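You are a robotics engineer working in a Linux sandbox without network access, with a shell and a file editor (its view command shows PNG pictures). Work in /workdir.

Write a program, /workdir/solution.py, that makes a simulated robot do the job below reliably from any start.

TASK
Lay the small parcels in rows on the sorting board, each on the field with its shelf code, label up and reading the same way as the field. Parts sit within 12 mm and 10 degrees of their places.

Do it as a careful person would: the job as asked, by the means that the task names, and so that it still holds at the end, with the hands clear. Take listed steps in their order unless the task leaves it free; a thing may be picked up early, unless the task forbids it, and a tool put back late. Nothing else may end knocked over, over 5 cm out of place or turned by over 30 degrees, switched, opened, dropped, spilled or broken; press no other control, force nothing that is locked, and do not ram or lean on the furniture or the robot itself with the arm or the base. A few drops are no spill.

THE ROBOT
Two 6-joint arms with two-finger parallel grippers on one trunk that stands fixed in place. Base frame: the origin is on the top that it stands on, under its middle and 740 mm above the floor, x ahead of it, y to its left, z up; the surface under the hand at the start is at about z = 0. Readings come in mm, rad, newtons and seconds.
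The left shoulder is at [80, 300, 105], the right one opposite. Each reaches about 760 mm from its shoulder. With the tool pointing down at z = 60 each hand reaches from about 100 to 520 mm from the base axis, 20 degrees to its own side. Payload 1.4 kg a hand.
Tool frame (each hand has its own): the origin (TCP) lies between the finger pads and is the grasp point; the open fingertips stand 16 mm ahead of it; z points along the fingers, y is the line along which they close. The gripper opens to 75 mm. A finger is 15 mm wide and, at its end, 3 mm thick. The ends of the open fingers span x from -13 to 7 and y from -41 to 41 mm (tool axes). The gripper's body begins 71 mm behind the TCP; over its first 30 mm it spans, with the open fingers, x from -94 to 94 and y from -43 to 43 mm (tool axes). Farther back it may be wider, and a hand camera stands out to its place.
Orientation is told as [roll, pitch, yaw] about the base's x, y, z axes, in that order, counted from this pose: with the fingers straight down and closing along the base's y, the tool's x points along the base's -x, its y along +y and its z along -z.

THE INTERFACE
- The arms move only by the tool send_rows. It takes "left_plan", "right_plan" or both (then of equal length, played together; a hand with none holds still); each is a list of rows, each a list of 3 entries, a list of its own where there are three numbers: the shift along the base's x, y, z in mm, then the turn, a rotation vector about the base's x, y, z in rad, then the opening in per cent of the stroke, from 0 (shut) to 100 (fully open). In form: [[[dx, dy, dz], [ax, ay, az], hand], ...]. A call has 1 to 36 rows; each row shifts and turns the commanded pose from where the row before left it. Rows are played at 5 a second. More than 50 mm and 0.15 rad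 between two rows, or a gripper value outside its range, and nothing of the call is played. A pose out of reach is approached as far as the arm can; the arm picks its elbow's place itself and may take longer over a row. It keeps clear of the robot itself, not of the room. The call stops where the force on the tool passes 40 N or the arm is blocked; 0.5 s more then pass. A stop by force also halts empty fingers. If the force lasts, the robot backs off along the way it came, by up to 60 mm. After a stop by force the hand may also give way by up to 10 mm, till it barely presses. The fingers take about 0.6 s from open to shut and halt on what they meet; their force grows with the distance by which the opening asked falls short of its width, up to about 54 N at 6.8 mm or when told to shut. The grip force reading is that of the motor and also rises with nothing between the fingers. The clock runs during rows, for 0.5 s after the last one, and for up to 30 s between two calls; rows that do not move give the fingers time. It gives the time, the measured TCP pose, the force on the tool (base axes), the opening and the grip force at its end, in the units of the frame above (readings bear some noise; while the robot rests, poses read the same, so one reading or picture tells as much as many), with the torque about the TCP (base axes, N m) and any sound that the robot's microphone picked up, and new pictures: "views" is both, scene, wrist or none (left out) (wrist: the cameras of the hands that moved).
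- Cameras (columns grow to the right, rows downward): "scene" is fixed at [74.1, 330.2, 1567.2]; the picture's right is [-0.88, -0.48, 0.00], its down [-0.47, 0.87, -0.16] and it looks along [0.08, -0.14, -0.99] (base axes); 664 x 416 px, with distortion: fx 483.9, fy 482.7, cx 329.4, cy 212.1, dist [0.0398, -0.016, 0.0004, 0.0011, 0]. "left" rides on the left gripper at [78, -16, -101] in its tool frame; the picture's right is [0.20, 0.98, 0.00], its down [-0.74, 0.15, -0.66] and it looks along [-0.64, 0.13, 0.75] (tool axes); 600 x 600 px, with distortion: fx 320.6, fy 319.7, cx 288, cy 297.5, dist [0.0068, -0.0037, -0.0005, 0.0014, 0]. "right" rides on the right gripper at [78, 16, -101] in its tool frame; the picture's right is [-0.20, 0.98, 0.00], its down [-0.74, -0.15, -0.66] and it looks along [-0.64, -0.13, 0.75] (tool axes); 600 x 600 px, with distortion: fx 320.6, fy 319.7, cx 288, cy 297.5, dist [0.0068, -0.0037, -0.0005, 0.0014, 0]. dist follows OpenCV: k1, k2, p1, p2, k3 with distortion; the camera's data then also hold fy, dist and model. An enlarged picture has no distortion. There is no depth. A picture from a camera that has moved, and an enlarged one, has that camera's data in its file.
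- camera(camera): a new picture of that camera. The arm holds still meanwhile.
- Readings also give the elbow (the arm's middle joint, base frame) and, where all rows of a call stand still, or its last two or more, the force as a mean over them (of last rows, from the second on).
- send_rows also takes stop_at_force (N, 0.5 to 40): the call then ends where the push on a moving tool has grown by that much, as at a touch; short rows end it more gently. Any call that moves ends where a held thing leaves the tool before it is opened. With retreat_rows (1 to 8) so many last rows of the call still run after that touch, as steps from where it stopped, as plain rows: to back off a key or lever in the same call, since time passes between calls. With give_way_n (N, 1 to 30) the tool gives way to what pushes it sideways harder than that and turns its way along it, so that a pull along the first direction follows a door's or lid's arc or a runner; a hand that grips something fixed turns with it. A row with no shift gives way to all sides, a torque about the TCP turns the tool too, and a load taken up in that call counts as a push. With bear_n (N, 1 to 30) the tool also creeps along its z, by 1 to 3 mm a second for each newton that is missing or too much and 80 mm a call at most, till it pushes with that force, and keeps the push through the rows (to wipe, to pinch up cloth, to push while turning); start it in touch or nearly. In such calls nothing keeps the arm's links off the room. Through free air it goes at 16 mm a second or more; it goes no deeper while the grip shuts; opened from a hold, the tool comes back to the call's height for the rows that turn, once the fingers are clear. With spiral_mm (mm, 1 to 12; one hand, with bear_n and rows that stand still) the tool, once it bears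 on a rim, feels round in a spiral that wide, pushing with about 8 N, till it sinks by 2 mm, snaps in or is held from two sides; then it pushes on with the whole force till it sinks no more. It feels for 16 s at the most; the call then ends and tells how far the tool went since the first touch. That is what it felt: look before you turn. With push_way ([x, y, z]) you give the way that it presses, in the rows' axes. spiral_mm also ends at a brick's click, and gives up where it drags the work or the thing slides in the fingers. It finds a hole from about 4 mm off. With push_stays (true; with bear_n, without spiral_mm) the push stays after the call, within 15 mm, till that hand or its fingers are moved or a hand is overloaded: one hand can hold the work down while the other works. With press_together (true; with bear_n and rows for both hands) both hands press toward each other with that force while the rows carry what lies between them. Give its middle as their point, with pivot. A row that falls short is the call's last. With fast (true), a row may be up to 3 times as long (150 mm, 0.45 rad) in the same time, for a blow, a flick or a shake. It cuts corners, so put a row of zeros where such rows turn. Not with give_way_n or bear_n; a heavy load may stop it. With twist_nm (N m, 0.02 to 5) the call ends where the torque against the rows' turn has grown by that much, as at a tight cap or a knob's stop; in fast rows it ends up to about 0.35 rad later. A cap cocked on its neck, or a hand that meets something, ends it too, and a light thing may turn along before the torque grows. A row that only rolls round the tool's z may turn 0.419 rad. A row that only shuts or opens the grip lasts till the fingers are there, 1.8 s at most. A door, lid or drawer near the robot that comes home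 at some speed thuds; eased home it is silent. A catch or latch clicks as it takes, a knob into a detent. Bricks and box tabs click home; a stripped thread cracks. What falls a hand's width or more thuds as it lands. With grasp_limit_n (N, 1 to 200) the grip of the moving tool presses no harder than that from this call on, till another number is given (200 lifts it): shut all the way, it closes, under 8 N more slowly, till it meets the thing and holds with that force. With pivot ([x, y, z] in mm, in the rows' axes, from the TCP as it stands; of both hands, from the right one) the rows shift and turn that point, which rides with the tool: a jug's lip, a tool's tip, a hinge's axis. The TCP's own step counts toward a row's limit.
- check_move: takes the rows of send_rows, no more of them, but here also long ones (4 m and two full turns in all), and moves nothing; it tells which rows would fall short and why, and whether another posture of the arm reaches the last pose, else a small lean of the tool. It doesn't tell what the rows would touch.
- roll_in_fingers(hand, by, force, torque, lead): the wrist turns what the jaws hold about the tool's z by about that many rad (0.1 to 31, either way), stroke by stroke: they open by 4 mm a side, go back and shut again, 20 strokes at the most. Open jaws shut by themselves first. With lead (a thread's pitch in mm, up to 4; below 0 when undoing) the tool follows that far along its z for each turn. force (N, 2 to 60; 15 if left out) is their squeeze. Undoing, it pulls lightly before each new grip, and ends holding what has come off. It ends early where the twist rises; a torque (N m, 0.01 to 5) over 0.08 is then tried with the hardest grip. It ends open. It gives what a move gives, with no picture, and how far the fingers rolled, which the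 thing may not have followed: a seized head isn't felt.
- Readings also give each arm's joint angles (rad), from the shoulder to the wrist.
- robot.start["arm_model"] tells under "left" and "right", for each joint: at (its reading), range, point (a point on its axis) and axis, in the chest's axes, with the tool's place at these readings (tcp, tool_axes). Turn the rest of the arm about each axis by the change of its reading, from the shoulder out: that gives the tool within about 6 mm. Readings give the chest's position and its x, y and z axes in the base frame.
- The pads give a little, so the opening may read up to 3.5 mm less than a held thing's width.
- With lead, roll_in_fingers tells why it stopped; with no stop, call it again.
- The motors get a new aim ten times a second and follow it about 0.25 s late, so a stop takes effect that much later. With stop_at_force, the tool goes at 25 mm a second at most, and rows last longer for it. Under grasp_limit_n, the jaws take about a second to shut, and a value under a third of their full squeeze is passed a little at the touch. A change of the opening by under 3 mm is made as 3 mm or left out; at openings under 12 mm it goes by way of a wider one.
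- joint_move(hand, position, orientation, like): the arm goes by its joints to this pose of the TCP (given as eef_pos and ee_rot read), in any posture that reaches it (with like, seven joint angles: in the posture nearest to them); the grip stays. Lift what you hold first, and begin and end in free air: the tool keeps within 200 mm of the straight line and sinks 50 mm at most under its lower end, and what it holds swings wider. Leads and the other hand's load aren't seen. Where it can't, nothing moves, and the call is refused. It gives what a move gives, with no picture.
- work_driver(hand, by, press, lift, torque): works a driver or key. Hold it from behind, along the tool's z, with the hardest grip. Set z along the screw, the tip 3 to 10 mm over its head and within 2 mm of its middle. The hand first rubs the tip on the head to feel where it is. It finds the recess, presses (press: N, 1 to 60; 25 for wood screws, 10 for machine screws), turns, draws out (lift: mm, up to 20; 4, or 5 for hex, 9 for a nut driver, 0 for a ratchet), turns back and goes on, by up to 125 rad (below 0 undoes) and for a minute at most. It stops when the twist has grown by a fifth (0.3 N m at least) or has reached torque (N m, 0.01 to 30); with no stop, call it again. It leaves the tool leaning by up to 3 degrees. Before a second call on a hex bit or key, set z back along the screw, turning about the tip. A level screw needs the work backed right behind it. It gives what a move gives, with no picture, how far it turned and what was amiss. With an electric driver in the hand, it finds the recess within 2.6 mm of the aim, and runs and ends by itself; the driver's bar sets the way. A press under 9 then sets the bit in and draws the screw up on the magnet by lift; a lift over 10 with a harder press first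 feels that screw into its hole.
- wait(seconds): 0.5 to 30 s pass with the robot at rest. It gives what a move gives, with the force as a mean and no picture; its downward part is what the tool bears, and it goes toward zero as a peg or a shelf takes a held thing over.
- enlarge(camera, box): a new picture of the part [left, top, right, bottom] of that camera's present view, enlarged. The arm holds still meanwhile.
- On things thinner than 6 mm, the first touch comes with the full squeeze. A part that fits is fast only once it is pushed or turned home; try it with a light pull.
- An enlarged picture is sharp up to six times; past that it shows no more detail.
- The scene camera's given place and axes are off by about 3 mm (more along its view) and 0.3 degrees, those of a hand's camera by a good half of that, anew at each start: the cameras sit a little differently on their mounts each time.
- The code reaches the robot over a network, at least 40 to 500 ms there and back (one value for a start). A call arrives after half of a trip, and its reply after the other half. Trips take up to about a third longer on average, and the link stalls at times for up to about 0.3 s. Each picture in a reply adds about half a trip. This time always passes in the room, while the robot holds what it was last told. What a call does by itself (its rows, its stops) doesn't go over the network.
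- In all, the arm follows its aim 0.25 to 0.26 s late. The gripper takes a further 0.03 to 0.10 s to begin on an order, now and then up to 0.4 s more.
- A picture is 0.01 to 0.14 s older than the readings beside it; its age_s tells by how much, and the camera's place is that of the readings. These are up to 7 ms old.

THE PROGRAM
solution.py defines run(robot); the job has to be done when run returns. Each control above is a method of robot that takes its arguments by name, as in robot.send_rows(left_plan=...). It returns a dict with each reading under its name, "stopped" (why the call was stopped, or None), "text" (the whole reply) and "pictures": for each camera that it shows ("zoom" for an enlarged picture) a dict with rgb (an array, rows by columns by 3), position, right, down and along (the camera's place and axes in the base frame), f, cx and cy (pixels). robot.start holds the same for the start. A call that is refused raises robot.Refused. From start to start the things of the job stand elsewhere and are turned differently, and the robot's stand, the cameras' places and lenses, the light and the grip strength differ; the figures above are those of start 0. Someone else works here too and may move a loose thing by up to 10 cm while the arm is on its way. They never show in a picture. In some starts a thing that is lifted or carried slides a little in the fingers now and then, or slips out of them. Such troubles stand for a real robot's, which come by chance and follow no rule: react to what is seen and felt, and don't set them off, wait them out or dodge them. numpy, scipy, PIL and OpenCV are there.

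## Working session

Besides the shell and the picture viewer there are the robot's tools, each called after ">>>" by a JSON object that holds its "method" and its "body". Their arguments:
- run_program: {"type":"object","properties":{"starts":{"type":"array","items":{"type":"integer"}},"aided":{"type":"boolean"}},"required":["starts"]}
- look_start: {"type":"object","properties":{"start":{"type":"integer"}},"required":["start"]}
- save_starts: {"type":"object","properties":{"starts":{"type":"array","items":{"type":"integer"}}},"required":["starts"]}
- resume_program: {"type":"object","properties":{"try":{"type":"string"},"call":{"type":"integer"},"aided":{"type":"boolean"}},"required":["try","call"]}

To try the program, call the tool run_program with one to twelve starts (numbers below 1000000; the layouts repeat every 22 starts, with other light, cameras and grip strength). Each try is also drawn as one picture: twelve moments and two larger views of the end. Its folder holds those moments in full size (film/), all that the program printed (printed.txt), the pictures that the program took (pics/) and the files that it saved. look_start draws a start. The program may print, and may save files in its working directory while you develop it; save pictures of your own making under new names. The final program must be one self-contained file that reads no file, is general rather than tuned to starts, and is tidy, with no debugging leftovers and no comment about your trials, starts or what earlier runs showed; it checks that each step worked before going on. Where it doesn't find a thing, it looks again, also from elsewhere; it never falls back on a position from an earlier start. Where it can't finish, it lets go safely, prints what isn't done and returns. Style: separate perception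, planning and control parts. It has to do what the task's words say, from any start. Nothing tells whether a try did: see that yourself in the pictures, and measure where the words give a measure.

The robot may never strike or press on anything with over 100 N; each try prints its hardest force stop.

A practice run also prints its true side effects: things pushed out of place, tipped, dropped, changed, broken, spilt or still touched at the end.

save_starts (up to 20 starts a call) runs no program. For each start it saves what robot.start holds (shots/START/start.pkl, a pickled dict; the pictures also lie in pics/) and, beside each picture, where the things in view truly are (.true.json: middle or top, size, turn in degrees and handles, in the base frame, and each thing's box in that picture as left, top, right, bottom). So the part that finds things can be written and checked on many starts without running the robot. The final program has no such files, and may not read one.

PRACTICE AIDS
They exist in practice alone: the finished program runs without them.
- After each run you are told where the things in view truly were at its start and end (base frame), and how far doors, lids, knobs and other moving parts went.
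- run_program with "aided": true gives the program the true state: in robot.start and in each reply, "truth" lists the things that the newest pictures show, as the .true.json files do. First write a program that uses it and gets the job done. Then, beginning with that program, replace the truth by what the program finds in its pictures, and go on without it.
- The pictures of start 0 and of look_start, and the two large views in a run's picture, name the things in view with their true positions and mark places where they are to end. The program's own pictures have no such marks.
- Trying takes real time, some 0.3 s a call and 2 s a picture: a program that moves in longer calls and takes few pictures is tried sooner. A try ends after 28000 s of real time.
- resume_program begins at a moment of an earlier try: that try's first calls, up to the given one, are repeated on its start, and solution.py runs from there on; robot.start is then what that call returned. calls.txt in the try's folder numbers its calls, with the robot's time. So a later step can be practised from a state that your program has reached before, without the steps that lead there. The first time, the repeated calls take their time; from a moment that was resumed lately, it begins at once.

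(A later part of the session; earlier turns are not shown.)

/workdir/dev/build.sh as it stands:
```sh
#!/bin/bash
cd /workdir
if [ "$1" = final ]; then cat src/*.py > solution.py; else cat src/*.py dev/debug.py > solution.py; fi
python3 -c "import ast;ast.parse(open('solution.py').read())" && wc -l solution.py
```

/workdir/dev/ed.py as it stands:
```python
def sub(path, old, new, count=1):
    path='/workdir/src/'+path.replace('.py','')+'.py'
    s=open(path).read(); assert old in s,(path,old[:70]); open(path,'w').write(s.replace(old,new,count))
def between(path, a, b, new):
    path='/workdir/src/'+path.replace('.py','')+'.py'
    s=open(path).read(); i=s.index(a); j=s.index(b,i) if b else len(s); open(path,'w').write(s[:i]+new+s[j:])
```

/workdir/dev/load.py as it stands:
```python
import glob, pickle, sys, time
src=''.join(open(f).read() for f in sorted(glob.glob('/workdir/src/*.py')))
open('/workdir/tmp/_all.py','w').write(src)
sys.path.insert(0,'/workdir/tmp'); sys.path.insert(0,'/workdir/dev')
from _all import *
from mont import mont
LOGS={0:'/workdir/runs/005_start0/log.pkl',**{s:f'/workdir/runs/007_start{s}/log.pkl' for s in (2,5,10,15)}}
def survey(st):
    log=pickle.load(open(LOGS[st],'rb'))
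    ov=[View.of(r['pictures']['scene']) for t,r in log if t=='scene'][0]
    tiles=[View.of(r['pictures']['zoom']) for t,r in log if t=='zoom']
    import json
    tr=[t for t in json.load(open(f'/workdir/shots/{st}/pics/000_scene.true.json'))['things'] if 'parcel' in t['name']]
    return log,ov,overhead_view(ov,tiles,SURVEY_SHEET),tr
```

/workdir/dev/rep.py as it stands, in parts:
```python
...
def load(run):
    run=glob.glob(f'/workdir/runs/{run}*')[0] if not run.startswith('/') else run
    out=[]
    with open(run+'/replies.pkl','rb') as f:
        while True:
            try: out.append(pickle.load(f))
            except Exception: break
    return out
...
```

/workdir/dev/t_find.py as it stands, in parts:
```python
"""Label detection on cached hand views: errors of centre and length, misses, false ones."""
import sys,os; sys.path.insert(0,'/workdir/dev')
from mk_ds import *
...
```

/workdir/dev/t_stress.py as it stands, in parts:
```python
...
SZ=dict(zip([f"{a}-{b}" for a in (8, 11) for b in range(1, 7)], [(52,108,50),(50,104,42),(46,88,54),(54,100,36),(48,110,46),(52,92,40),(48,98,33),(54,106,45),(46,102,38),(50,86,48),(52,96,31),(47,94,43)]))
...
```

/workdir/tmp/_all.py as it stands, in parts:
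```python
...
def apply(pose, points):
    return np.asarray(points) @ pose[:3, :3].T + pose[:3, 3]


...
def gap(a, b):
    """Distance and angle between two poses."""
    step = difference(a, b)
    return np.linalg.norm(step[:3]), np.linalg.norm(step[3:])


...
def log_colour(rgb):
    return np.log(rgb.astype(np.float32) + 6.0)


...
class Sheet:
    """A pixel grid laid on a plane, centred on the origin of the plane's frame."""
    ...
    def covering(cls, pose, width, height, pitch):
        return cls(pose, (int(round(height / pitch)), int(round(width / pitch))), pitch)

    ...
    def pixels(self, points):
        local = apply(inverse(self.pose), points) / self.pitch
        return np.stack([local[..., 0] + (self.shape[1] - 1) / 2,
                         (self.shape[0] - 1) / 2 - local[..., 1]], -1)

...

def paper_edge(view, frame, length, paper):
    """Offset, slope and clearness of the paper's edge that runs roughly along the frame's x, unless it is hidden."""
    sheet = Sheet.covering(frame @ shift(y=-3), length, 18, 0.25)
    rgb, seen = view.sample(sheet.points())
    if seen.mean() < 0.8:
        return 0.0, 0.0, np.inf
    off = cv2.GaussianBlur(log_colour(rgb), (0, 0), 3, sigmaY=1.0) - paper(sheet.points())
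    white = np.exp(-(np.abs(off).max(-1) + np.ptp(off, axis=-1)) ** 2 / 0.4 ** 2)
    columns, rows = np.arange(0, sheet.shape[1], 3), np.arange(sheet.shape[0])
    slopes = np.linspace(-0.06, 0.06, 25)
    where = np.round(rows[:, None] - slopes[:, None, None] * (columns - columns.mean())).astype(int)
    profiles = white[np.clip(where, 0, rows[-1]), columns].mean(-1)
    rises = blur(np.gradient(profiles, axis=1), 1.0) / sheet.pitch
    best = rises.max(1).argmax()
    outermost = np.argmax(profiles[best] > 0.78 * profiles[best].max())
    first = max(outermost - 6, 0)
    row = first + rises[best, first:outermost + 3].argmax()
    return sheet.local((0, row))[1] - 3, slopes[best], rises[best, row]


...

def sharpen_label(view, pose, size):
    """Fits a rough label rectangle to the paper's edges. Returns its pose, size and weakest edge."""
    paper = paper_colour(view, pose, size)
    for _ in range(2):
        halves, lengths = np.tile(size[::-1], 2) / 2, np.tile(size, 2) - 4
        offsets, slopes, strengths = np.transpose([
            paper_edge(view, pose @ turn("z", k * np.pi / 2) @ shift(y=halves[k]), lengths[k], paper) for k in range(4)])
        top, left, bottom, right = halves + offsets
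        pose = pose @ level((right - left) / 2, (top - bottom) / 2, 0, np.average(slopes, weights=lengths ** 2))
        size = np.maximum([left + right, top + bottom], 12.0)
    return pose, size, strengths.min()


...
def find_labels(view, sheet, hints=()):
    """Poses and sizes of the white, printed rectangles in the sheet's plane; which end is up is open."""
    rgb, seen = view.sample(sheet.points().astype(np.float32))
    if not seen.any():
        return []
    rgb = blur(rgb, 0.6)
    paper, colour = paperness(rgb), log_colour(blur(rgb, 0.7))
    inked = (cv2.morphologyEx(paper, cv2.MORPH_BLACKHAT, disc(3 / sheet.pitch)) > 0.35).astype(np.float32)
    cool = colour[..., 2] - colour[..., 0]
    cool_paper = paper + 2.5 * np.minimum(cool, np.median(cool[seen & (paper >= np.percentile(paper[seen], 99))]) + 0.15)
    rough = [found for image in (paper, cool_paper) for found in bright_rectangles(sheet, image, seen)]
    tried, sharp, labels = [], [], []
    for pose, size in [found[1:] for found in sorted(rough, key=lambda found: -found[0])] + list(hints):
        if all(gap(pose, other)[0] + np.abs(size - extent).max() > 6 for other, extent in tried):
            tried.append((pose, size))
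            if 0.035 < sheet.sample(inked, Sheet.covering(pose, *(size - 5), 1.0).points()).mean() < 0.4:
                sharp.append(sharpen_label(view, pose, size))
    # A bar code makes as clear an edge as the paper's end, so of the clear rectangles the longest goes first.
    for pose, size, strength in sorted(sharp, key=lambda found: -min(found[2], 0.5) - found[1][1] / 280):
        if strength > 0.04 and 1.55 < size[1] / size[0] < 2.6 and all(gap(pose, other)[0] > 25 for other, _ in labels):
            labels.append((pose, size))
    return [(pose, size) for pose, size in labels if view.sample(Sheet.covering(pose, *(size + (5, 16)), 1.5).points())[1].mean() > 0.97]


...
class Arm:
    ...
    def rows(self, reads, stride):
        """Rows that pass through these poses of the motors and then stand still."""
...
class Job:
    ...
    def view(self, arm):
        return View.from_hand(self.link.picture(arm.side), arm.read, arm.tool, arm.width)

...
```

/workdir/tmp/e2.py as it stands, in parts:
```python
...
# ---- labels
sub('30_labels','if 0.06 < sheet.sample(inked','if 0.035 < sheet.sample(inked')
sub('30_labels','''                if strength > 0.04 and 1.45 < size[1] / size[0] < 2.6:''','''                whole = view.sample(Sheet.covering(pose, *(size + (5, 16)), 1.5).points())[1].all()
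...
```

```bash
cd /workdir; cat > tmp/e8.py <<'EOF'
import sys; sys.path.insert(0,'/workdir/dev')
from ed import *
sub('30_labels','''def paper_edge(view''','''def likeness(off):
    """From 1 down to 0 for a growing difference in log colour."""
    return np.exp(-(np.abs(off).max(-1) + np.ptp(off, axis=-1)) ** 2 / 0.4 ** 2)


def paper_edge(view''')
sub('30_labels','''    off = cv2.GaussianBlur(log_colour(rgb), (0, 0), 3, sigmaY=1.0) - paper(sheet.points())
    white = np.exp(-(np.abs(off).max(-1) + np.ptp(off, axis=-1)) ** 2 / 0.4 ** 2)
''','''    white = likeness(cv2.GaussianBlur(log_colour(rgb), (0, 0), 3, sigmaY=1.0) - paper(sheet.points()))
''')
sub('30_labels','''    profiles = white[np.clip(where, 0, rows[-1]), columns].mean(-1)
''','''    profiles = np.average(white[np.clip(where, 0, rows[-1]), columns], -1, 1 + 4 * np.linspace(-1, 1, len(columns)) ** 4)
''')
sub('30_labels','''def sharpen_label(view, pose, size):
    """Fits a rough label rectangle to the paper's edges. Returns its pose, size and weakest edge."""
''','''def corner_clearness(view, pose, size, paper):
    """How clearly the blank margins stop at a label's less clear end. They run past bar codes, and tape leaves them out."""
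    ends, ways, sides, steps = np.meshgrid((-1, 1), (-1, 1), (-1, 1), np.arange(1.5, 5.1, 0.5), indexing="ij")
    points = apply(pose, np.stack([sides * (size[0] / 2 - 1.2), ends * (size[1] / 2 + ways * steps), 0 * steps], -1)).reshape(8, -1, 3)
    rgb, seen = view.sample(points)
    white = likeness((log_colour(rgb) - paper(points)).mean(1)).reshape(2, 2, 2).mean(-1)
    return np.where(seen.reshape(2, -1).all(1), white[:, 0] - white[:, 1], 1.0).min()


def sharpen_label(view, pose, size):
    """Fits a rough label rectangle to the paper's edges. Returns its pose and size, and how clear its edges and corners are."""
''')
sub('30_labels','''    return pose, size, strengths.min()
''','''    return pose, size, min(strengths.min(), 0.5), corner_clearness(view, pose, size, paper)
''')
sub('30_labels','''    # A bar code makes as clear an edge as the paper's end, so of the clear rectangles the longest goes first.
    for pose, size, strength in sorted(sharp, key=lambda found: -min(found[2], 0.5) - found[1][1] / 280):
        if strength > 0.04 and 1.55 < size[1] / size[0] < 2.6 and all(gap(pose, other)[0] > 25 for other, _ in labels):
''','''    for pose, size, edges, corners in sorted(sharp, key=lambda found: -found[2] - found[3]):
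        if edges > 0.04 and corners > 0.15 and 1.55 < size[1] / size[0] < 2.6 and all(gap(pose, other)[0] > 25 for other, _ in labels):
''')
EOF
python3 tmp/e8.py; cat > dev/t_crops.py <<'EOF'
import sys; sys.path.insert(0,'/workdir/dev')
from load import *
from t_stress import SZ
cv2.setNumThreads(1)
R=pickle.load(open('/workdir/tmp/cand.pkl','rb'))
class Crop:
    def __init__(s,r): s.rgb=cv2.imdecode(np.frombuffer(r['jpg'],np.uint8),1); s.sheet=Sheet.covering(r['top'],110,190,0.25)
    def sample(s,p):
        px=s.sheet.pixels(p); return s.sheet.sample(s.rgb,p),(px>=0).all(-1)&(px<s.sheet.shape[::-1]).all(-1)
def one(n):
    r=R[n]; f=[c for c in find_labels(Crop(r),Sheet.covering(r['top'],108,188,0.75)) if gap(c[0],r['top'])[0]<35]
    return f[0][1]-0.8*np.array(SZ[r['k']][:2]) if f else None
if __name__=='__main__':
    from multiprocessing import Pool
    with Pool(2) as pool: E=pool.map(one,range(len(R)))
    print('missed',[n for n,e in enumerate(E) if e is None])
    med={k:np.median([e for r,e in zip(R,E) if r['k']==k and e is not None],0) for k in SZ}
    print('odd',[(n,(e-med[R[n]['k']]).round().tolist()) for n,e in enumerate(E) if e is not None and np.abs(e-med[R[n]['k']]).max()>3])
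EOF
time python3 dev/t_crops.py; (time python3 dev/t_find.py) 2>&1 | cut -c1-400
```

```text
missed []
odd [(97, [0.0, 7.0]), (119, [0.0, 7.0]), (141, [0.0, 4.0]), (967, [0.0, 6.0]), (989, [0.0, 6.0]), (1199, [4.0, 0.0])]
views 1206 time 0.12918126187712003
false [('011_19', 97, '11-5')]
8-1 110 of 112 fully visible 111 size [41.8 89.5] err med [-0.  -0.4] odd []
8-2 69 of 70 fully visible 69 size [39.6 85.4] err med [0.1 0.1] odd []
8-3 53 of 54 fully visible 53 size [35.7 69.7] err med [-0.3 -0.5] odd []
8-4 97 of 106 fully visible 98 size [44.3 82.1] err med [ 0.1 -0.1] odd [('014_28', 311, [-4.0, 16.0])]
8-5 60 of 63 fully visible 61 size [37.6 91.7] err med [ 0.  -0.1] odd []
8-6 90 of 97 fully visible 90 size [41.8 73.8] err med [ 0.2 -0. ] odd []
11-1 100 of 104 fully visible 100 size [37.4 79.3] err med [0.  0.2] odd [('011_16', 60, [0.0, -21.0])]
11-2 105 of 132 fully visible 112 size [43.4 87.1] err med [0.3 0.3] odd []
11-3 47 of 47 fully visible 47 size [35.7 83.5] err med [-0.1 -0. ] odd []
11-4 101 of 104 fully visible 103 size [39.6 67.5] err med [ 0.1 -0.1] odd [('009_10', 182, [-6.0, 1.0])]
11-5 105 of 106 fully visible 105 size [41.6 77.5] err med [-0.4  0.4] odd []
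11-6 50 of 54 fully visible 53 size [37.4 76.2] err med [ 0.  -0.2] odd []

real	1m30.032s
user	2m43.349s
sys	0m2.138s
real	2m35.220s
user	4m39.206s
sys	0m25.284s
```

```bash
cd /workdir; cat dev/t_show.py; python3 dev/t_show.py 011_16:60 014_28:311 009_10:182 011_19:97 2>&1 | tail
```

```text
import sys; sys.path.insert(0,'/workdir/dev')
from mk_ds import *
R=pickle.load(open('tmp/find.pkl','rb')); ims=[]; names=[]
for a in sys.argv[1:]:
    run,n=a.split(':'); n=int(n)
    d=[d for d in pickle.load(open(f'/workdir/tmp/ds/{run}.pkl','rb'))[1] if d['n']==n][0]; r=[r for r in R if r['run']==run and r['n']==n][0]
    view=view_of(d); sh=Sheet.covering(r['top'],100,150,0.4); rgb,seen=view.sample(sh.points()); im=(np.clip(rgb*1.2,0,255)*(0.5+0.5*seen[...,None])).astype(np.uint8)[...,::-1].copy()
    for p,s in find_labels(view,Sheet.covering(r['top']@turn('z',0.05),200,220,0.75)):
        cv2.polylines(im,[sh.pixels(apply(p,np.array([(-1,-1,0),(1,-1,0),(1,1,0),(-1,1,0)])*np.r_[s/2,0])).astype(np.int32)],True,(0,0,255),1)
    ims.append(im); names.append(a)
mont(ims,6,'/workdir/tmp/a.png',1.0,names)
```

View /workdir/tmp/a.png

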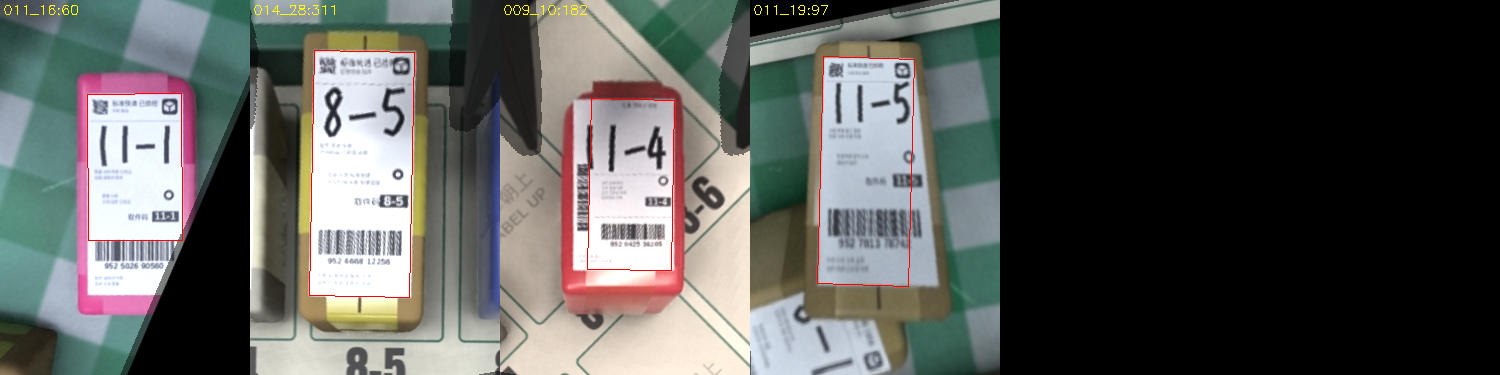

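```bash
cd /workdir; cat > tmp/e9.py <<'EOF'
import sys; sys.path.insert(0,'/workdir/dev')
from ed import *
sub('30_labels','''    white = likeness((log_colour(rgb) - paper(points)).mean(1)).reshape(2, 2, 2).mean(-1)
    return np.where(seen.reshape(2, -1).all(1), white[:, 0] - white[:, 1], 1.0).min()
''','''    white = likeness((log_colour(rgb) - paper(points)).mean(1)).reshape(2, 2, 2)
    shown = seen.reshape(2, 2, 2, -1).all((1, 3))
    return min(drops[usable].mean() if usable.any() else 1.0 for drops, usable in zip(white[:, 0] - white[:, 1], shown))
''')
EOF
python3 tmp/e9.py; (time python3 dev/t_find.py h) 2>&1 | cut -c1-400; python3 dev/t_stress.py 0 3 | awk '{ if (NF>5) print }' | cut -c1-220
```

```text
views 1206 time 0.17893309419230244
false [('011_19', 85, '11-5'), ('011_19', 97, '11-5')]
8-1 110 of 112 fully visible 111 size [41.8 89.5] err med [ 0.  -0.4] odd []
8-2 69 of 70 fully visible 69 size [39.6 85.4] err med [0.1 0.1] odd []
8-3 53 of 54 fully visible 53 size [35.7 69.7] err med [-0.3 -0.5] odd []
8-4 98 of 106 fully visible 98 size [44.3 82.1] err med [ 0.1 -0.1] odd [('014_28', 311, [-4.0, 16.0])]
8-5 60 of 63 fully visible 61 size [37.6 91.7] err med [ 0.  -0.1] odd []
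8-6 90 of 97 fully visible 90 size [41.8 73.8] err med [ 0.2 -0. ] odd []
11-1 99 of 104 fully visible 100 size [37.4 79.3] err med [-0.   0.2] odd []
11-2 115 of 132 fully visible 112 size [43.4 87.1] err med [0.3 0.4] odd []
11-3 47 of 47 fully visible 47 size [35.7 83.5] err med [-0.1 -0. ] odd []
11-4 103 of 104 fully visible 103 size [39.6 67.5] err med [ 0.  -0.1] odd [('009_10', 182, [-6.0, 1.0])]
11-5 105 of 106 fully visible 105 size [41.6 77.5] err med [-0.4  0.3] odd []
11-6 51 of 54 fully visible 53 size [37.4 76.1] err med [-0.  -0.2] odd []

real	1m58.372s
user	3m39.128s
sys	0m6.586s
008_0 0 table [ 609. 1204.]    
009_1 0 table [ 608. 1206.]    
009_10 0 table [ 595. 1207.]    
009_11 0 table [ 597. 1206.]    
009_12 0 table [ 609. 1205.]    
009_15 0 table [ 607. 1206.] 11-6 no label   
009_2 0 table [ 606. 1200.]    
009_22 0 table [ 604. 1212.]    
009_5 0 table [ 603. 1208.]    
011_13 0 table [ 604. 1200.]    
011_14 0 table [ 606. 1201.]    
011_16 0 table [ 612. 1216.]    
011_17 0 table [ 604. 1207.]    
011_18 0 table [ 609. 1206.]    
011_19 0 table [ 574. 1203.]    
011_3 0 table [ 598. 1207.]    
011_4 0 table [ 596. 1209.]    
011_6 0 table [ 610. 1200.]    
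011_7 0 table [ 603. 1198.]    
011_8 0 table [ 603. 1200.]    
011_9 0 table [ 610. 1202.]    
012_25 0 table [ 604. 1207.]    
012_26 0 table [ 604. 1204.]    
012_30 0 table [ 609. 1203.]    
012_35 0 table [ 609. 1203.]    
012_39 0 table [ 614. 1197.]    
012_41 0 table [ 604. 1203.]    
012_61 0 table [ 603. 1204.] 8-2 read 11-2   
012_83 0 table [ 598. 1213.]    
014_105 0 table [ 607. 1197.]    
014_127 0 table [ 610. 1201.]    
014_149 0 table [ 604. 1201.]    
014_23 0 table [ 612. 1207.]    
014_24 0 table [ 601. 1200.]    
014_27 0 table [ 611. 1200.]    
014_28 0 table [ 606. 1202.]    
014_39 0 table [ 614. 1197.]    
008_0 3 table [ 609. 1204.]    
009_1 3 table [ 608. 1206.]    
009_10 3 table [ 595. 1207.]    
009_11 3 table [ 597. 1206.]    
009_12 3 table [ 609. 1204.]    
009_15 3 table [ 607. 1206.] 8-2 read 11-2; 11-6 no label   gain [1.   1.13 1.04] blur 0.8 noise 3.3
009_2 3 table [ 606. 1200.]    
009_22 3 table [ 604. 1212.]    
009_5 3 table [ 602. 1208.]    
011_13 3 table [ 604. 1200.]    
011_14 3 table [ 606. 1201.]    
011_16 3 table [ 612. 1216.]    
011_17 3 table [ 604. 1208.] 8-2 read 11-2   gain [0.86 0.87 0.84] blur 0.7 noise 2.6
011_18 3 table [ 609. 1206.]    
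011_19 3 table [ 574. 1203.]    
011_3 3 table [ 598. 1209.]    
011_4 3 table [ 595. 1209.] 8-2 read 11-2   gain [1.18 1.12 1.14] blur 0.9 noise 0.2
011_6 3 table [ 610. 1201.] 8-2 read 11-2; 8-3 no label   gain [0.81 0.87 0.83] blur 1.0 noise 1.9
011_7 3 table [ 603. 1198.]    
011_8 3 table [ 603. 1200.]    
011_9 3 table [ 610. 1203.] 8-2 read 11-2   gain [0.77 0.76 0.74] blur 0.9 noise 3.5
012_25 3 table [ 604. 1208.]    
012_26 3 table [ 606. 1204.]    
012_30 3 table [ 609. 1203.] 8-2 read 11-2   gain [1.04 1.11 1.06] blur 0.8 noise 2.9
012_35 3 table [ 609. 1203.]    
012_39 3 table [ 614. 1197.]    
012_41 3 table [ 604. 1203.]    
012_61 3 table [ 603. 1204.] 8-2 read 11-2   gain [0.76 0.75 0.83] blur 0.3 noise 0.2
012_83 3 table [ 598. 1215.] 8-2 read 11-2   gain [0.76 0.75 0.76] blur 0.9 noise 0.6
014_105 3 table [ 609. 1197.]    
014_127 3 table [ 610. 1201.]    
014_149 3 table [ 604. 1202.]    
014_23 3 table [ 612. 1209.]    
014_24 3 table [ 603. 1200.]    
014_27 3 table [ 611. 1200.]    
014_28 3 table [ 606. 1203.] 8-2 read 11-2   gain [0.91 0.94 0.97] blur 0.8 noise 0.5
014_39 3 table [ 614. 1197.]    
```

```bash
cd /workdir; dev/build.sh; timeout 500 python3 dev/t_plan2.py 17 19 3 | cut -c1-420
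```

```text
2285 solution.py
17 yc -168.0 12 moves 18 left [] t 22 8-4Rt0/5 11-2Rt0/6 11-2Rp0/4 11-1Rp0/6 11-3Rp20/6 8-2Rp0/5 8-1Lr0/11 8-1Rp0/6 11-4Rr10/11 11-4Rp0/4 8-3Rr40/35 8-3Rp0/4 8-6Rp0/4 8-4Lp10/6 11-5Lr10/10 11-5Rp0/5 11-6Rp10/5 8-5Lp0/5
19 yc 129.0 12 moves 20 left [] t 19 8-4Rt0/5 11-2Lt0/6 11-5Lp0/4 8-5Lp0/4 11-6Rr0/9 11-6Lp0/5 8-6Rr0/11 8-6Lp0/6 8-1Lp0/4 8-2Rp0/5 8-4Rc0/6 11-2Lr0/10 11-2Lp0/4 11-4Lp0/8 11-3Rr10/11 11-3Lp0/5 8-3Lr20/11 8-3Lp0/4 11-1Lp10/5 8-4Rp10/6
3 yc 155.5 12 moves 22 left [] t 29 8-4Rt0/5 11-2Lt0/6 11-6Rr0/9 11-6Lp0/5 11-5Lr10/11 11-5Lp0/5 8-6Rr0/10 8-6Lp10/5 8-5Lr10/11 8-5Lp0/5 8-2Lp42/24 8-1Lp0/6 8-4Lc10/6 11-2Lr0/9 11-2Lp0/4 11-4Lr0/10 11-4Lp0/4 11-3Rr10/11 11-3Lp0/5 11-1Lp10/5 8-3Lp0/4 8-4Lp10/6
```

>>> {"method": "run_program", "body": {"starts": [105,149,171,193,215,47], "aided": true}}

```text
start 105: the program ran to its end; ended at 917 s after 399 calls; force stops 0; side effects: none; picture: runs/015_start105/film.png
truly, at the start (base frame, mm): small parcel middle [373.0, 88.0, 25.0], turned 102.0 degrees; small parcel middle [183.0, -631.0, 21.0], turned -47.0 degrees; small parcel middle [152.0, 321.0, 27.0], turned -172.0 degrees; small parcel middle [407.0, -424.0, 27.0], turned -88.0 degrees; small parcel middle [397.0, 222.0, 23.0], turned 9.0 degrees; small parcel middle [402.0, -536.0, 20.0], turned 101.0 degrees; small parcel middle [205.0, 183.0, 17.0], turned -78.0 degrees; small parcel middle [144.0, 89.0, 27.0], turned 76.0 degrees; small parcel middle [419.0, -665.0, 19.0], turned 41.0 degrees; small parcel middle [149.0, -429.0, 24.0], turned -153.0 degrees; small parcel middle [370.0, 361.0, 16.0], turned -110.0 degrees; small parcel middle [261.0, -471.0, 22.0], turned 77.0 degrees; star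 plate middle [275.0, 695.0, 11.0], turned 90.0 degrees
truly, at the end (base frame, mm): small parcel middle [235.0, -348.0, 30.0], turned 90.0 degrees; small parcel middle [236.0, -276.0, 26.0], turned 91.0 degrees; small parcel middle [236.0, -206.0, 32.0], turned 90.0 degrees; small parcel middle [235.0, -135.0, 23.0], turned 90.0 degrees; small parcel middle [236.0, -65.0, 28.0], turned 90.0 degrees; small parcel middle [234.0, 9.0, 25.0], turned 89.0 degrees; small parcel middle [376.0, -347.0, 22.0], turned 90.0 degrees; small parcel middle [377.0, -278.0, 28.0], turned 90.0 degrees; small parcel middle [376.0, -205.0, 24.0], turned 90.0 degrees; small parcel middle [375.0, -136.0, 29.0], turned 90.0 degrees; small parcel middle [376.0, -64.0, 21.0], turned 90.0 degrees; small parcel middle [375.0, 7.0, 27.0], turned 89.0 degrees; star plate middle [275.0, 695.0, 11.0], turned 90.0 degrees; trolley wheel middle [215.0, 835.0, 14.0], turned 90.0 degrees
Looking again: the right arm didn't get through (stopped in row 6 (right hand): the held thing left the tool; the commanded pose is now the measured one).
Looking again: the fingers can't get down beside a parcel.
Every parcel lies on its field.

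start 149: the program ran to its end; ended at 787 s after 358 calls; force stops 0; side effects: none; picture: runs/015_start149/film.png
truly, at the start (base frame, mm): small parcel middle [373.0, 88.0, 25.0], turned 102.0 degrees; small parcel middle [183.0, -631.0, 21.0], turned -47.0 degrees; small parcel middle [152.0, 321.0, 27.0], turned -172.0 degrees; small parcel middle [407.0, -424.0, 27.0], turned -88.0 degrees; small parcel middle [397.0, 222.0, 23.0], turned 9.0 degrees; small parcel middle [402.0, -536.0, 20.0], turned 101.0 degrees; small parcel middle [205.0, 183.0, 17.0], turned -78.0 degrees; small parcel middle [144.0, 89.0, 27.0], turned 76.0 degrees; small parcel middle [419.0, -665.0, 19.0], turned 41.0 degrees; small parcel middle [149.0, -429.0, 24.0], turned -153.0 degrees; small parcel middle [370.0, 361.0, 16.0], turned -110.0 degrees; small parcel middle [261.0, -471.0, 22.0], turned 77.0 degrees; star plate middle [275.0, 695.0, 11.0], turned 90.0 degrees
truly, at the end (base frame, mm): small parcel middle [234.0, -347.0, 30.0], turned 90.0 degrees; small parcel middle [235.0, -277.0, 26.0], turned 90.0 degrees; small parcel middle [235.0, -207.0, 32.0], turned 90.0 degrees; small parcel middle [232.0, -132.0, 23.0], turned 90.0 degrees; small parcel middle [238.0, -63.0, 28.0], turned 90.0 degrees; small parcel middle [234.0, 9.0, 25.0], turned 89.0 degrees; small parcel middle [376.0, -347.0, 22.0], turned 90.0 degrees; small parcel middle [377.0, -277.0, 28.0], turned 91.0 degrees; small parcel middle [374.0, -207.0, 24.0], turned 90.0 degrees; small parcel middle [374.0, -134.0, 29.0], turned 90.0 degrees; small parcel middle [376.0, -64.0, 21.0], turned 89.0 degrees; small parcel middle [377.0, 10.0, 27.0], turned 90.0 degrees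; star plate middle [275.0, 695.0, 11.0], turned 90.0 degrees; trolley wheel middle [215.0, 835.0, 14.0], turned 90.0 degrees
Looking again: the right arm didn't get through (stopped in row 5 (right hand): the held thing left the tool; the commanded pose is now the measured one).
Every parcel lies on its field.

start 171: the program ran to its end; ended at 635 s after 327 calls; force stops 0; side effects: none; picture: runs/015_start171/film.png
truly, at the start (base frame, mm): small parcel middle [373.0, 88.0, 25.0], turned 102.0 degrees; small parcel middle [183.0, -631.0, 21.0], turned -47.0 degrees; small parcel middle [152.0, 321.0, 27.0], turned -172.0 degrees; small parcel middle [407.0, -424.0, 27.0], turned -88.0 degrees; small parcel middle [397.0, 222.0, 23.0], turned 9.0 degrees; small parcel middle [402.0, -536.0, 20.0], turned 101.0 degrees; small parcel middle [205.0, 183.0, 17.0], turned -78.0 degrees; small parcel middle [144.0, 89.0, 27.0], turned 76.0 degrees; small parcel middle [419.0, -665.0, 19.0], turned 41.0 degrees; small parcel middle [149.0, -429.0, 24.0], turned -153.0 degrees; small parcel middle [370.0, 361.0, 16.0], turned -110.0 degrees; small parcel middle [261.0, -471.0, 22.0], turned 77.0 degrees; star plate middle [275.0, 695.0, 11.0], turned 90.0 degrees
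truly, at the end (base frame, mm): small parcel middle [235.0, -348.0, 30.0], turned 91.0 degrees; small parcel middle [235.0, -277.0, 26.0], turned 91.0 degrees; small parcel middle [235.0, -207.0, 32.0], turned 89.0 degrees; small parcel middle [233.0, -134.0, 23.0], turned 90.0 degrees; small parcel middle [236.0, -63.0, 28.0], turned 90.0 degrees; small parcel middle [234.0, 7.0, 25.0], turned 90.0 degrees; small parcel middle [376.0, -348.0, 22.0], turned 90.0 degrees; small parcel middle [377.0, -278.0, 28.0], turned 90.0 degrees; small parcel middle [374.0, -206.0, 24.0], turned 90.0 degrees; small parcel middle [373.0, -137.0, 29.0], turned 91.0 degrees; small parcel middle [376.0, -64.0, 21.0], turned 90.0 degrees; small parcel middle [373.0, 9.0, 27.0], turned 90.0 degrees; star plate middle [275.0, 695.0, 11.0], turned 90.0 degrees
Looking again: the right arm didn't get through (stopped in row 5 (right hand): the held thing left the tool; the commanded pose is now the measured one).
Every parcel lies on its field.

start 193: the program ran to its end; ended at 636 s after 329 calls; force stops 0; side effects: none; picture: runs/015_start193/film.png
truly, at the start (base frame, mm): small parcel middle [373.0, 88.0, 25.0], turned 102.0 degrees; small parcel middle [183.0, -631.0, 21.0], turned -47.0 degrees; small parcel middle [152.0, 321.0, 27.0], turned -172.0 degrees; small parcel middle [407.0, -424.0, 27.0], turned -88.0 degrees; small parcel middle [397.0, 222.0, 23.0], turned 9.0 degrees; small parcel middle [402.0, -536.0, 20.0], turned 101.0 degrees; small parcel middle [205.0, 183.0, 17.0], turned -78.0 degrees; small parcel middle [144.0, 89.0, 27.0], turned 76.0 degrees; small parcel middle [419.0, -665.0, 19.0], turned 41.0 degrees; small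 parcel middle [149.0, -429.0, 24.0], turned -153.0 degrees; small parcel middle [370.0, 361.0, 16.0], turned -110.0 degrees; small parcel middle [261.0, -471.0, 22.0], turned 77.0 degrees; star plate middle [275.0, 695.0, 11.0], turned 90.0 degrees
truly, at the end (base frame, mm): small parcel middle [237.0, -348.0, 30.0], turned 90.0 degrees; small parcel middle [234.0, -277.0, 26.0], turned 91.0 degrees; small parcel middle [236.0, -207.0, 32.0], turned 90.0 degrees; small parcel middle [235.0, -135.0, 23.0], turned 90.0 degrees; small parcel middle [237.0, -63.0, 28.0], turned 90.0 degrees; small parcel middle [236.0, 7.0, 25.0], turned 90.0 degrees; small parcel middle [378.0, -349.0, 22.0], turned 89.0 degrees; small parcel middle [378.0, -277.0, 28.0], turned 90.0 degrees; small parcel middle [374.0, -204.0, 24.0], turned 90.0 degrees; small parcel middle [378.0, -135.0, 29.0], turned 93.0 degrees; small parcel middle [377.0, -63.0, 21.0], turned 89.0 degrees; small parcel middle [376.0, 8.0, 27.0], turned 89.0 degrees; star plate middle [275.0, 695.0, 11.0], turned 90.0 degrees; trolley wheel middle [215.0, 835.0, 14.0], turned 90.0 degrees
Looking again: the right arm didn't get through (stopped in row 7 (right hand): the held thing left the tool; the commanded pose is now the measured one).
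Every parcel lies on its field.

start 215: the program ran to its end; ended at 786 s after 356 calls; force stops 0; side effects: none; picture: runs/015_start215/film.png
truly, at the start (base frame, mm): small parcel middle [373.0, 88.0, 25.0], turned 102.0 degrees; small parcel middle [183.0, -631.0, 21.0], turned -47.0 degrees; small parcel middle [152.0, 321.0, 27.0], turned -172.0 degrees; small parcel middle [407.0, -424.0, 27.0], turned -88.0 degrees; small parcel middle [397.0, 222.0, 23.0], turned 9.0 degrees; small parcel middle [402.0, -536.0, 20.0], turned 101.0 degrees; small parcel middle [205.0, 183.0, 17.0], turned -78.0 degrees; small parcel middle [144.0, 89.0, 27.0], turned 76.0 degrees; small parcel middle [419.0, -665.0, 19.0], turned 41.0 degrees; small parcel middle [149.0, -429.0, 24.0], turned -153.0 degrees; small parcel middle [370.0, 361.0, 16.0], turned -110.0 degrees; small parcel middle [261.0, -471.0, 22.0], turned 77.0 degrees
truly, at the end (base frame, mm): small parcel middle [236.0, -348.0, 30.0], turned 90.0 degrees; small parcel middle [235.0, -277.0, 26.0], turned 91.0 degrees; small parcel middle [235.0, -205.0, 32.0], turned 90.0 degrees; small parcel middle [232.0, -136.0, 23.0], turned 90.0 degrees; small parcel middle [235.0, -66.0, 28.0], turned 90.0 degrees; small parcel middle [235.0, 8.0, 25.0], turned 90.0 degrees; small parcel middle [377.0, -349.0, 22.0], turned 90.0 degrees; small parcel middle [375.0, -278.0, 28.0], turned 90.0 degrees; small parcel middle [374.0, -206.0, 24.0], turned 90.0 degrees; small parcel middle [375.0, -136.0, 29.0], turned 90.0 degrees; small parcel middle [376.0, -64.0, 21.0], turned 90.0 degrees; small parcel middle [374.0, 9.0, 27.0], turned 90.0 degrees; star plate middle [275.0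, 695.0, 11.0], turned 90.0 degrees; trolley wheel middle [215.0, 835.0, 14.0], turned 90.0 degrees
Looking again: the fingers can't get down beside a parcel.
Every parcel lies on its field.

start 47: the program ran to its end; ended at 750 s after 342 calls; force stops 0; side effects: none; picture: runs/015_start47/film.png
truly, at the start (base frame, mm): small parcel middle [374.0, 405.0, 25.0], turned -88.0 degrees; small parcel middle [152.0, -291.0, 21.0], turned -9.0 degrees; small parcel middle [193.0, 592.0, 27.0], turned 147.0 degrees; small parcel middle [273.0, -161.0, 27.0], turned -180.0 degrees; small parcel middle [428.0, 480.0, 23.0], turned -82.0 degrees; small parcel middle [388.0, -404.0, 20.0], turned 104.0 degrees; small parcel middle [288.0, 484.0, 17.0], turned 90.0 degrees; small parcel middle [238.0, 398.0, 27.0], turned 0.0 degrees; small parcel middle [405.0, -283.0, 19.0], turned -65.0 degrees; small parcel middle [114.0, -87.0, 24.0], turned 176.0 degrees; small parcel middle [370.0, 607.0, 16.0], turned -48.0 degrees; small parcel middle [270.0, -317.0, 22.0], turned 7.0 degrees; star plate middle [275.0, 995.0, 11.0], turned 90.0 degrees
truly, at the end (base frame, mm): small parcel middle [237.0, -51.0, 30.0], turned 90.0 degrees; small parcel middle [236.0, 22.0, 26.0], turned 91.0 degrees; small parcel middle [236.0, 95.0, 32.0], turned 90.0 degrees; small parcel middle [234.0, 165.0, 23.0], turned 90.0 degrees; small parcel middle [237.0, 238.0, 28.0], turned 91.0 degrees; small parcel middle [236.0, 308.0, 25.0], turned 90.0 degrees; small parcel middle [377.0, -47.0, 22.0], turned 90.0 degrees; small parcel middle [376.0, 24.0, 28.0], turned 90.0 degrees; small parcel middle [376.0, 95.0, 24.0], turned 91.0 degrees; small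 parcel middle [373.0, 166.0, 29.0], turned 91.0 degrees; small parcel middle [377.0, 238.0, 21.0], turned 90.0 degrees; small parcel middle [375.0, 308.0, 27.0], turned 89.0 degrees
Every parcel lies on its field.
```

```bash
cd /workdir; for s in 105 149 171 193 215; do echo "== $s"; grep -E "MOVE|SETBACK" runs/015_start$s/trace.txt | grep -B1 -A1 SETBACK | cut -c1-200; grep -E "MOVE 8-3" runs/015_start$s/trace.txt | cut -c1-200; done
```

```text
== 105
[38] MOVE None tip right tip from (407.7,-429.2,50.4 y82.1 t0.0) to (310.0,-148.4,47.7 y90.0 t60.2) grasp (0.0,0.0,-13.0 y0.0 t0.0) cost 5.4 real 167
[45] SETBACK the right arm didn't get through (stopped in row 6 (right hand): the held thing left the tool; the commanded pose is now the measured one)
[62] MOVE None tip right tip from (415.1,-426.7,51.9 y83.9 t0.0) to (345.0,-149.0,48.3 y90.0 t60.2) grasp (0.0,0.0,-13.0 y0.0 t0.0) cost 5.5 real 213
--
[227] MOVE 8-3 place left rest from (152.8,321.1,42.0 y-172.5 t0.0) to (275.0,0.0,47.0 y90.0 t0.0) grasp (-9.1,-32.0,-9.1 y90.0 t20.1) cost 34.7 real 580
[238] SETBACK the fingers can't get down beside a parcel
[253] MOVE 11-5 place left rest from (374.5,343.6,42.0 y-110.3 t0.0) to (275.0,-35.0,47.0 y135.0 t0.0) grasp (0.0,0.0,-13.0 y0.0 t0.0) cost 9.8 real 641
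[227] MOVE 8-3 place left rest from (152.8,321.1,42.0 y-172.5 t0.0) to (275.0,0.0,47.0 y90.0 t0.0) grasp (-9.1,-32.0,-9.1 y90.0 t20.1) cost 34.7 real 580
[329] MOVE 8-3 place left rest from (155.8,314.7,51.4 y-172.5 t0.0) to (240.0,105.0,51.4 y135.0 t0.0) grasp (-7.9,-32.0,-0.6 y-158.7 t24.1) cost 42.8 real 814
[339] MOVE 8-3 place right rest from (155.9,312.2,51.2 y-172.7 t0.0) to (240.0,105.0,51.2 y135.0 t0.0) grasp (0.2,32.0,-13.0 y-53.3 t41.9) cost 37.6 real 855
[351] MOVE 8-3 place left rest from (155.3,316.5,51.8 y-172.3 t0.0) to (240.0,105.0,51.8 y135.0 t0.0) grasp (-7.9,-32.0,-0.6 y161.9 t16.9) cost 40.5 real 902
[369] MOVE 8-3 place right place from (240.2,102.8,54.0 y135.4 t0.0) to (238.2,-210.5,59.0 y89.8 t0.0) grasp (0.0,0.0,-13.0 y-90.0 t10.0) cost 5.1 real 953
== 149
[194] MOVE 11-4 place right place from (273.1,-33.7,51.5 y-134.9 t0.0) to (375.9,-143.6,51.5 y90.0 t0.0) grasp (0.0,0.0,-13.0 y0.0 t0.0) cost 4.2 real 563
[202] SETBACK the right arm didn't get through (stopped in row 5 (right hand): the held thing left the tool; the commanded pose is now the measured one)
[218] MOVE 8-3 place left rest from (149.6,317.0,42.0 y-172.2 t0.0) to (275.0,70.0,42.0 y90.0 t0.0) grasp (-9.1,-32.0,-9.1 y90.0 t20.1) cost 40.1 real 608
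[218] MOVE 8-3 place left rest from (149.6,317.0,42.0 y-172.2 t0.0) to (275.0,70.0,42.0 y90.0 t0.0) grasp (-9.1,-32.0,-9.1 y90.0 t20.1) cost 40.1 real 608
[238] MOVE 8-3 place right place from (246.1,69.1,53.2 y91.2 t0.0) to (236.0,-214.6,58.2 y90.0 t0.0) grasp (0.0,0.0,-13.0 y0.0 t0.0) cost 4.4 real 672
== 171
[230] MOVE 11-5 place right place from (276.5,-34.9,33.2 y180.0 t0.0) to (375.2,-64.7,33.2 y90.1 t0.0) grasp (0.0,0.0,-3.2 y0.0 t0.0) cost 4.9 real 590
[240] SETBACK the right arm didn't get through (stopped in row 5 (right hand): the held thing left the tool; the commanded pose is now the measured one)
[254] MOVE 11-6 place right place from (260.6,-472.0,42.0 y77.4 t0.0) to (375.1,6.0,47.0 y90.1 t0.0) grasp (0.0,0.0,-13.0 y-90.0 t10.0) cost 4.3 real 632
[186] MOVE 8-3 place right rest from (152.0,323.9,42.0 y-172.2 t0.0) to (275.0,0.0,47.0 y90.0 t0.0) grasp (-0.0,32.0,-13.0 y-67.1 t40.0) cost 35.2 real 490
[200] MOVE 8-3 place right place from (237.4,-208.3,57.1 y98.8 t0.0) to (235.9,-206.4,57.1 y90.1 t0.0) grasp (0.0,0.0,-13.0 y0.0 t0.0) cost 4.9 real 527
== 193
[82] MOVE 8-2 place right place from (183.4,-626.8,42.0 y-47.4 t0.0) to (238.2,-273.1,47.0 y89.7 t0.0) grasp (0.0,0.0,-13.0 y-90.0 t10.0) cost 4.6 real 279
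[90] SETBACK the right arm didn't get through (stopped in row 7 (right hand): the held thing left the tool; the commanded pose is now the measured one)
[104] MOVE 8-1 place left rest from (379.3,94.1,42.0 y101.4 t0.0) to (275.0,0.0,47.0 y90.0 t0.0) grasp (0.0,0.0,-13.0 y0.0 t0.0) cost 9.7 real 311
[135] MOVE 8-3 place right rest from (159.2,331.8,42.0 y-172.6 t0.0) to (275.0,0.0,47.0 y90.0 t0.0) grasp (-0.0,32.0,-13.0 y-67.1 t40.0) cost 33.5 real 381
[152] MOVE 8-3 place right place from (277.0,2.6,59.0 y93.6 t0.0) to (238.5,-202.1,59.0 y89.7 t0.0) grasp (0.0,0.0,-13.0 y0.0 t0.0) cost 4.1 real 421
== 215
[206] MOVE 8-3 place left rest from (152.2,335.8,42.0 y-172.3 t0.0) to (275.0,0.0,47.0 y90.0 t0.0) grasp (-9.1,-32.0,-9.1 y90.0 t20.1) cost 34.5 real 569
[215] SETBACK the fingers can't get down beside a parcel
[228] MOVE 11-5 place left rest from (370.3,357.7,42.0 y-110.5 t0.0) to (275.0,-35.0,47.0 y180.0 t0.0) grasp (0.0,0.0,-13.0 y0.0 t0.0) cost 9.4 real 614
[206] MOVE 8-3 place left rest from (152.2,335.8,42.0 y-172.3 t0.0) to (275.0,0.0,47.0 y90.0 t0.0) grasp (-9.1,-32.0,-9.1 y90.0 t20.1) cost 34.5 real 569
[305] MOVE 8-3 place right rest from (152.7,325.7,54.2 y-171.8 t0.0) to (240.0,105.0,54.2 y90.0 t0.0) grasp (-0.0,32.0,-13.0 y-67.1 t40.0) cost 35.5 real 781
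[329] MOVE 8-3 place right place from (246.4,102.8,53.1 y93.7 t0.0) to (236.4,-201.5,58.1 y89.9 t0.0) grasp (0.0,0.0,-13.0 y0.0 t0.0) cost 4.7 real 861
```

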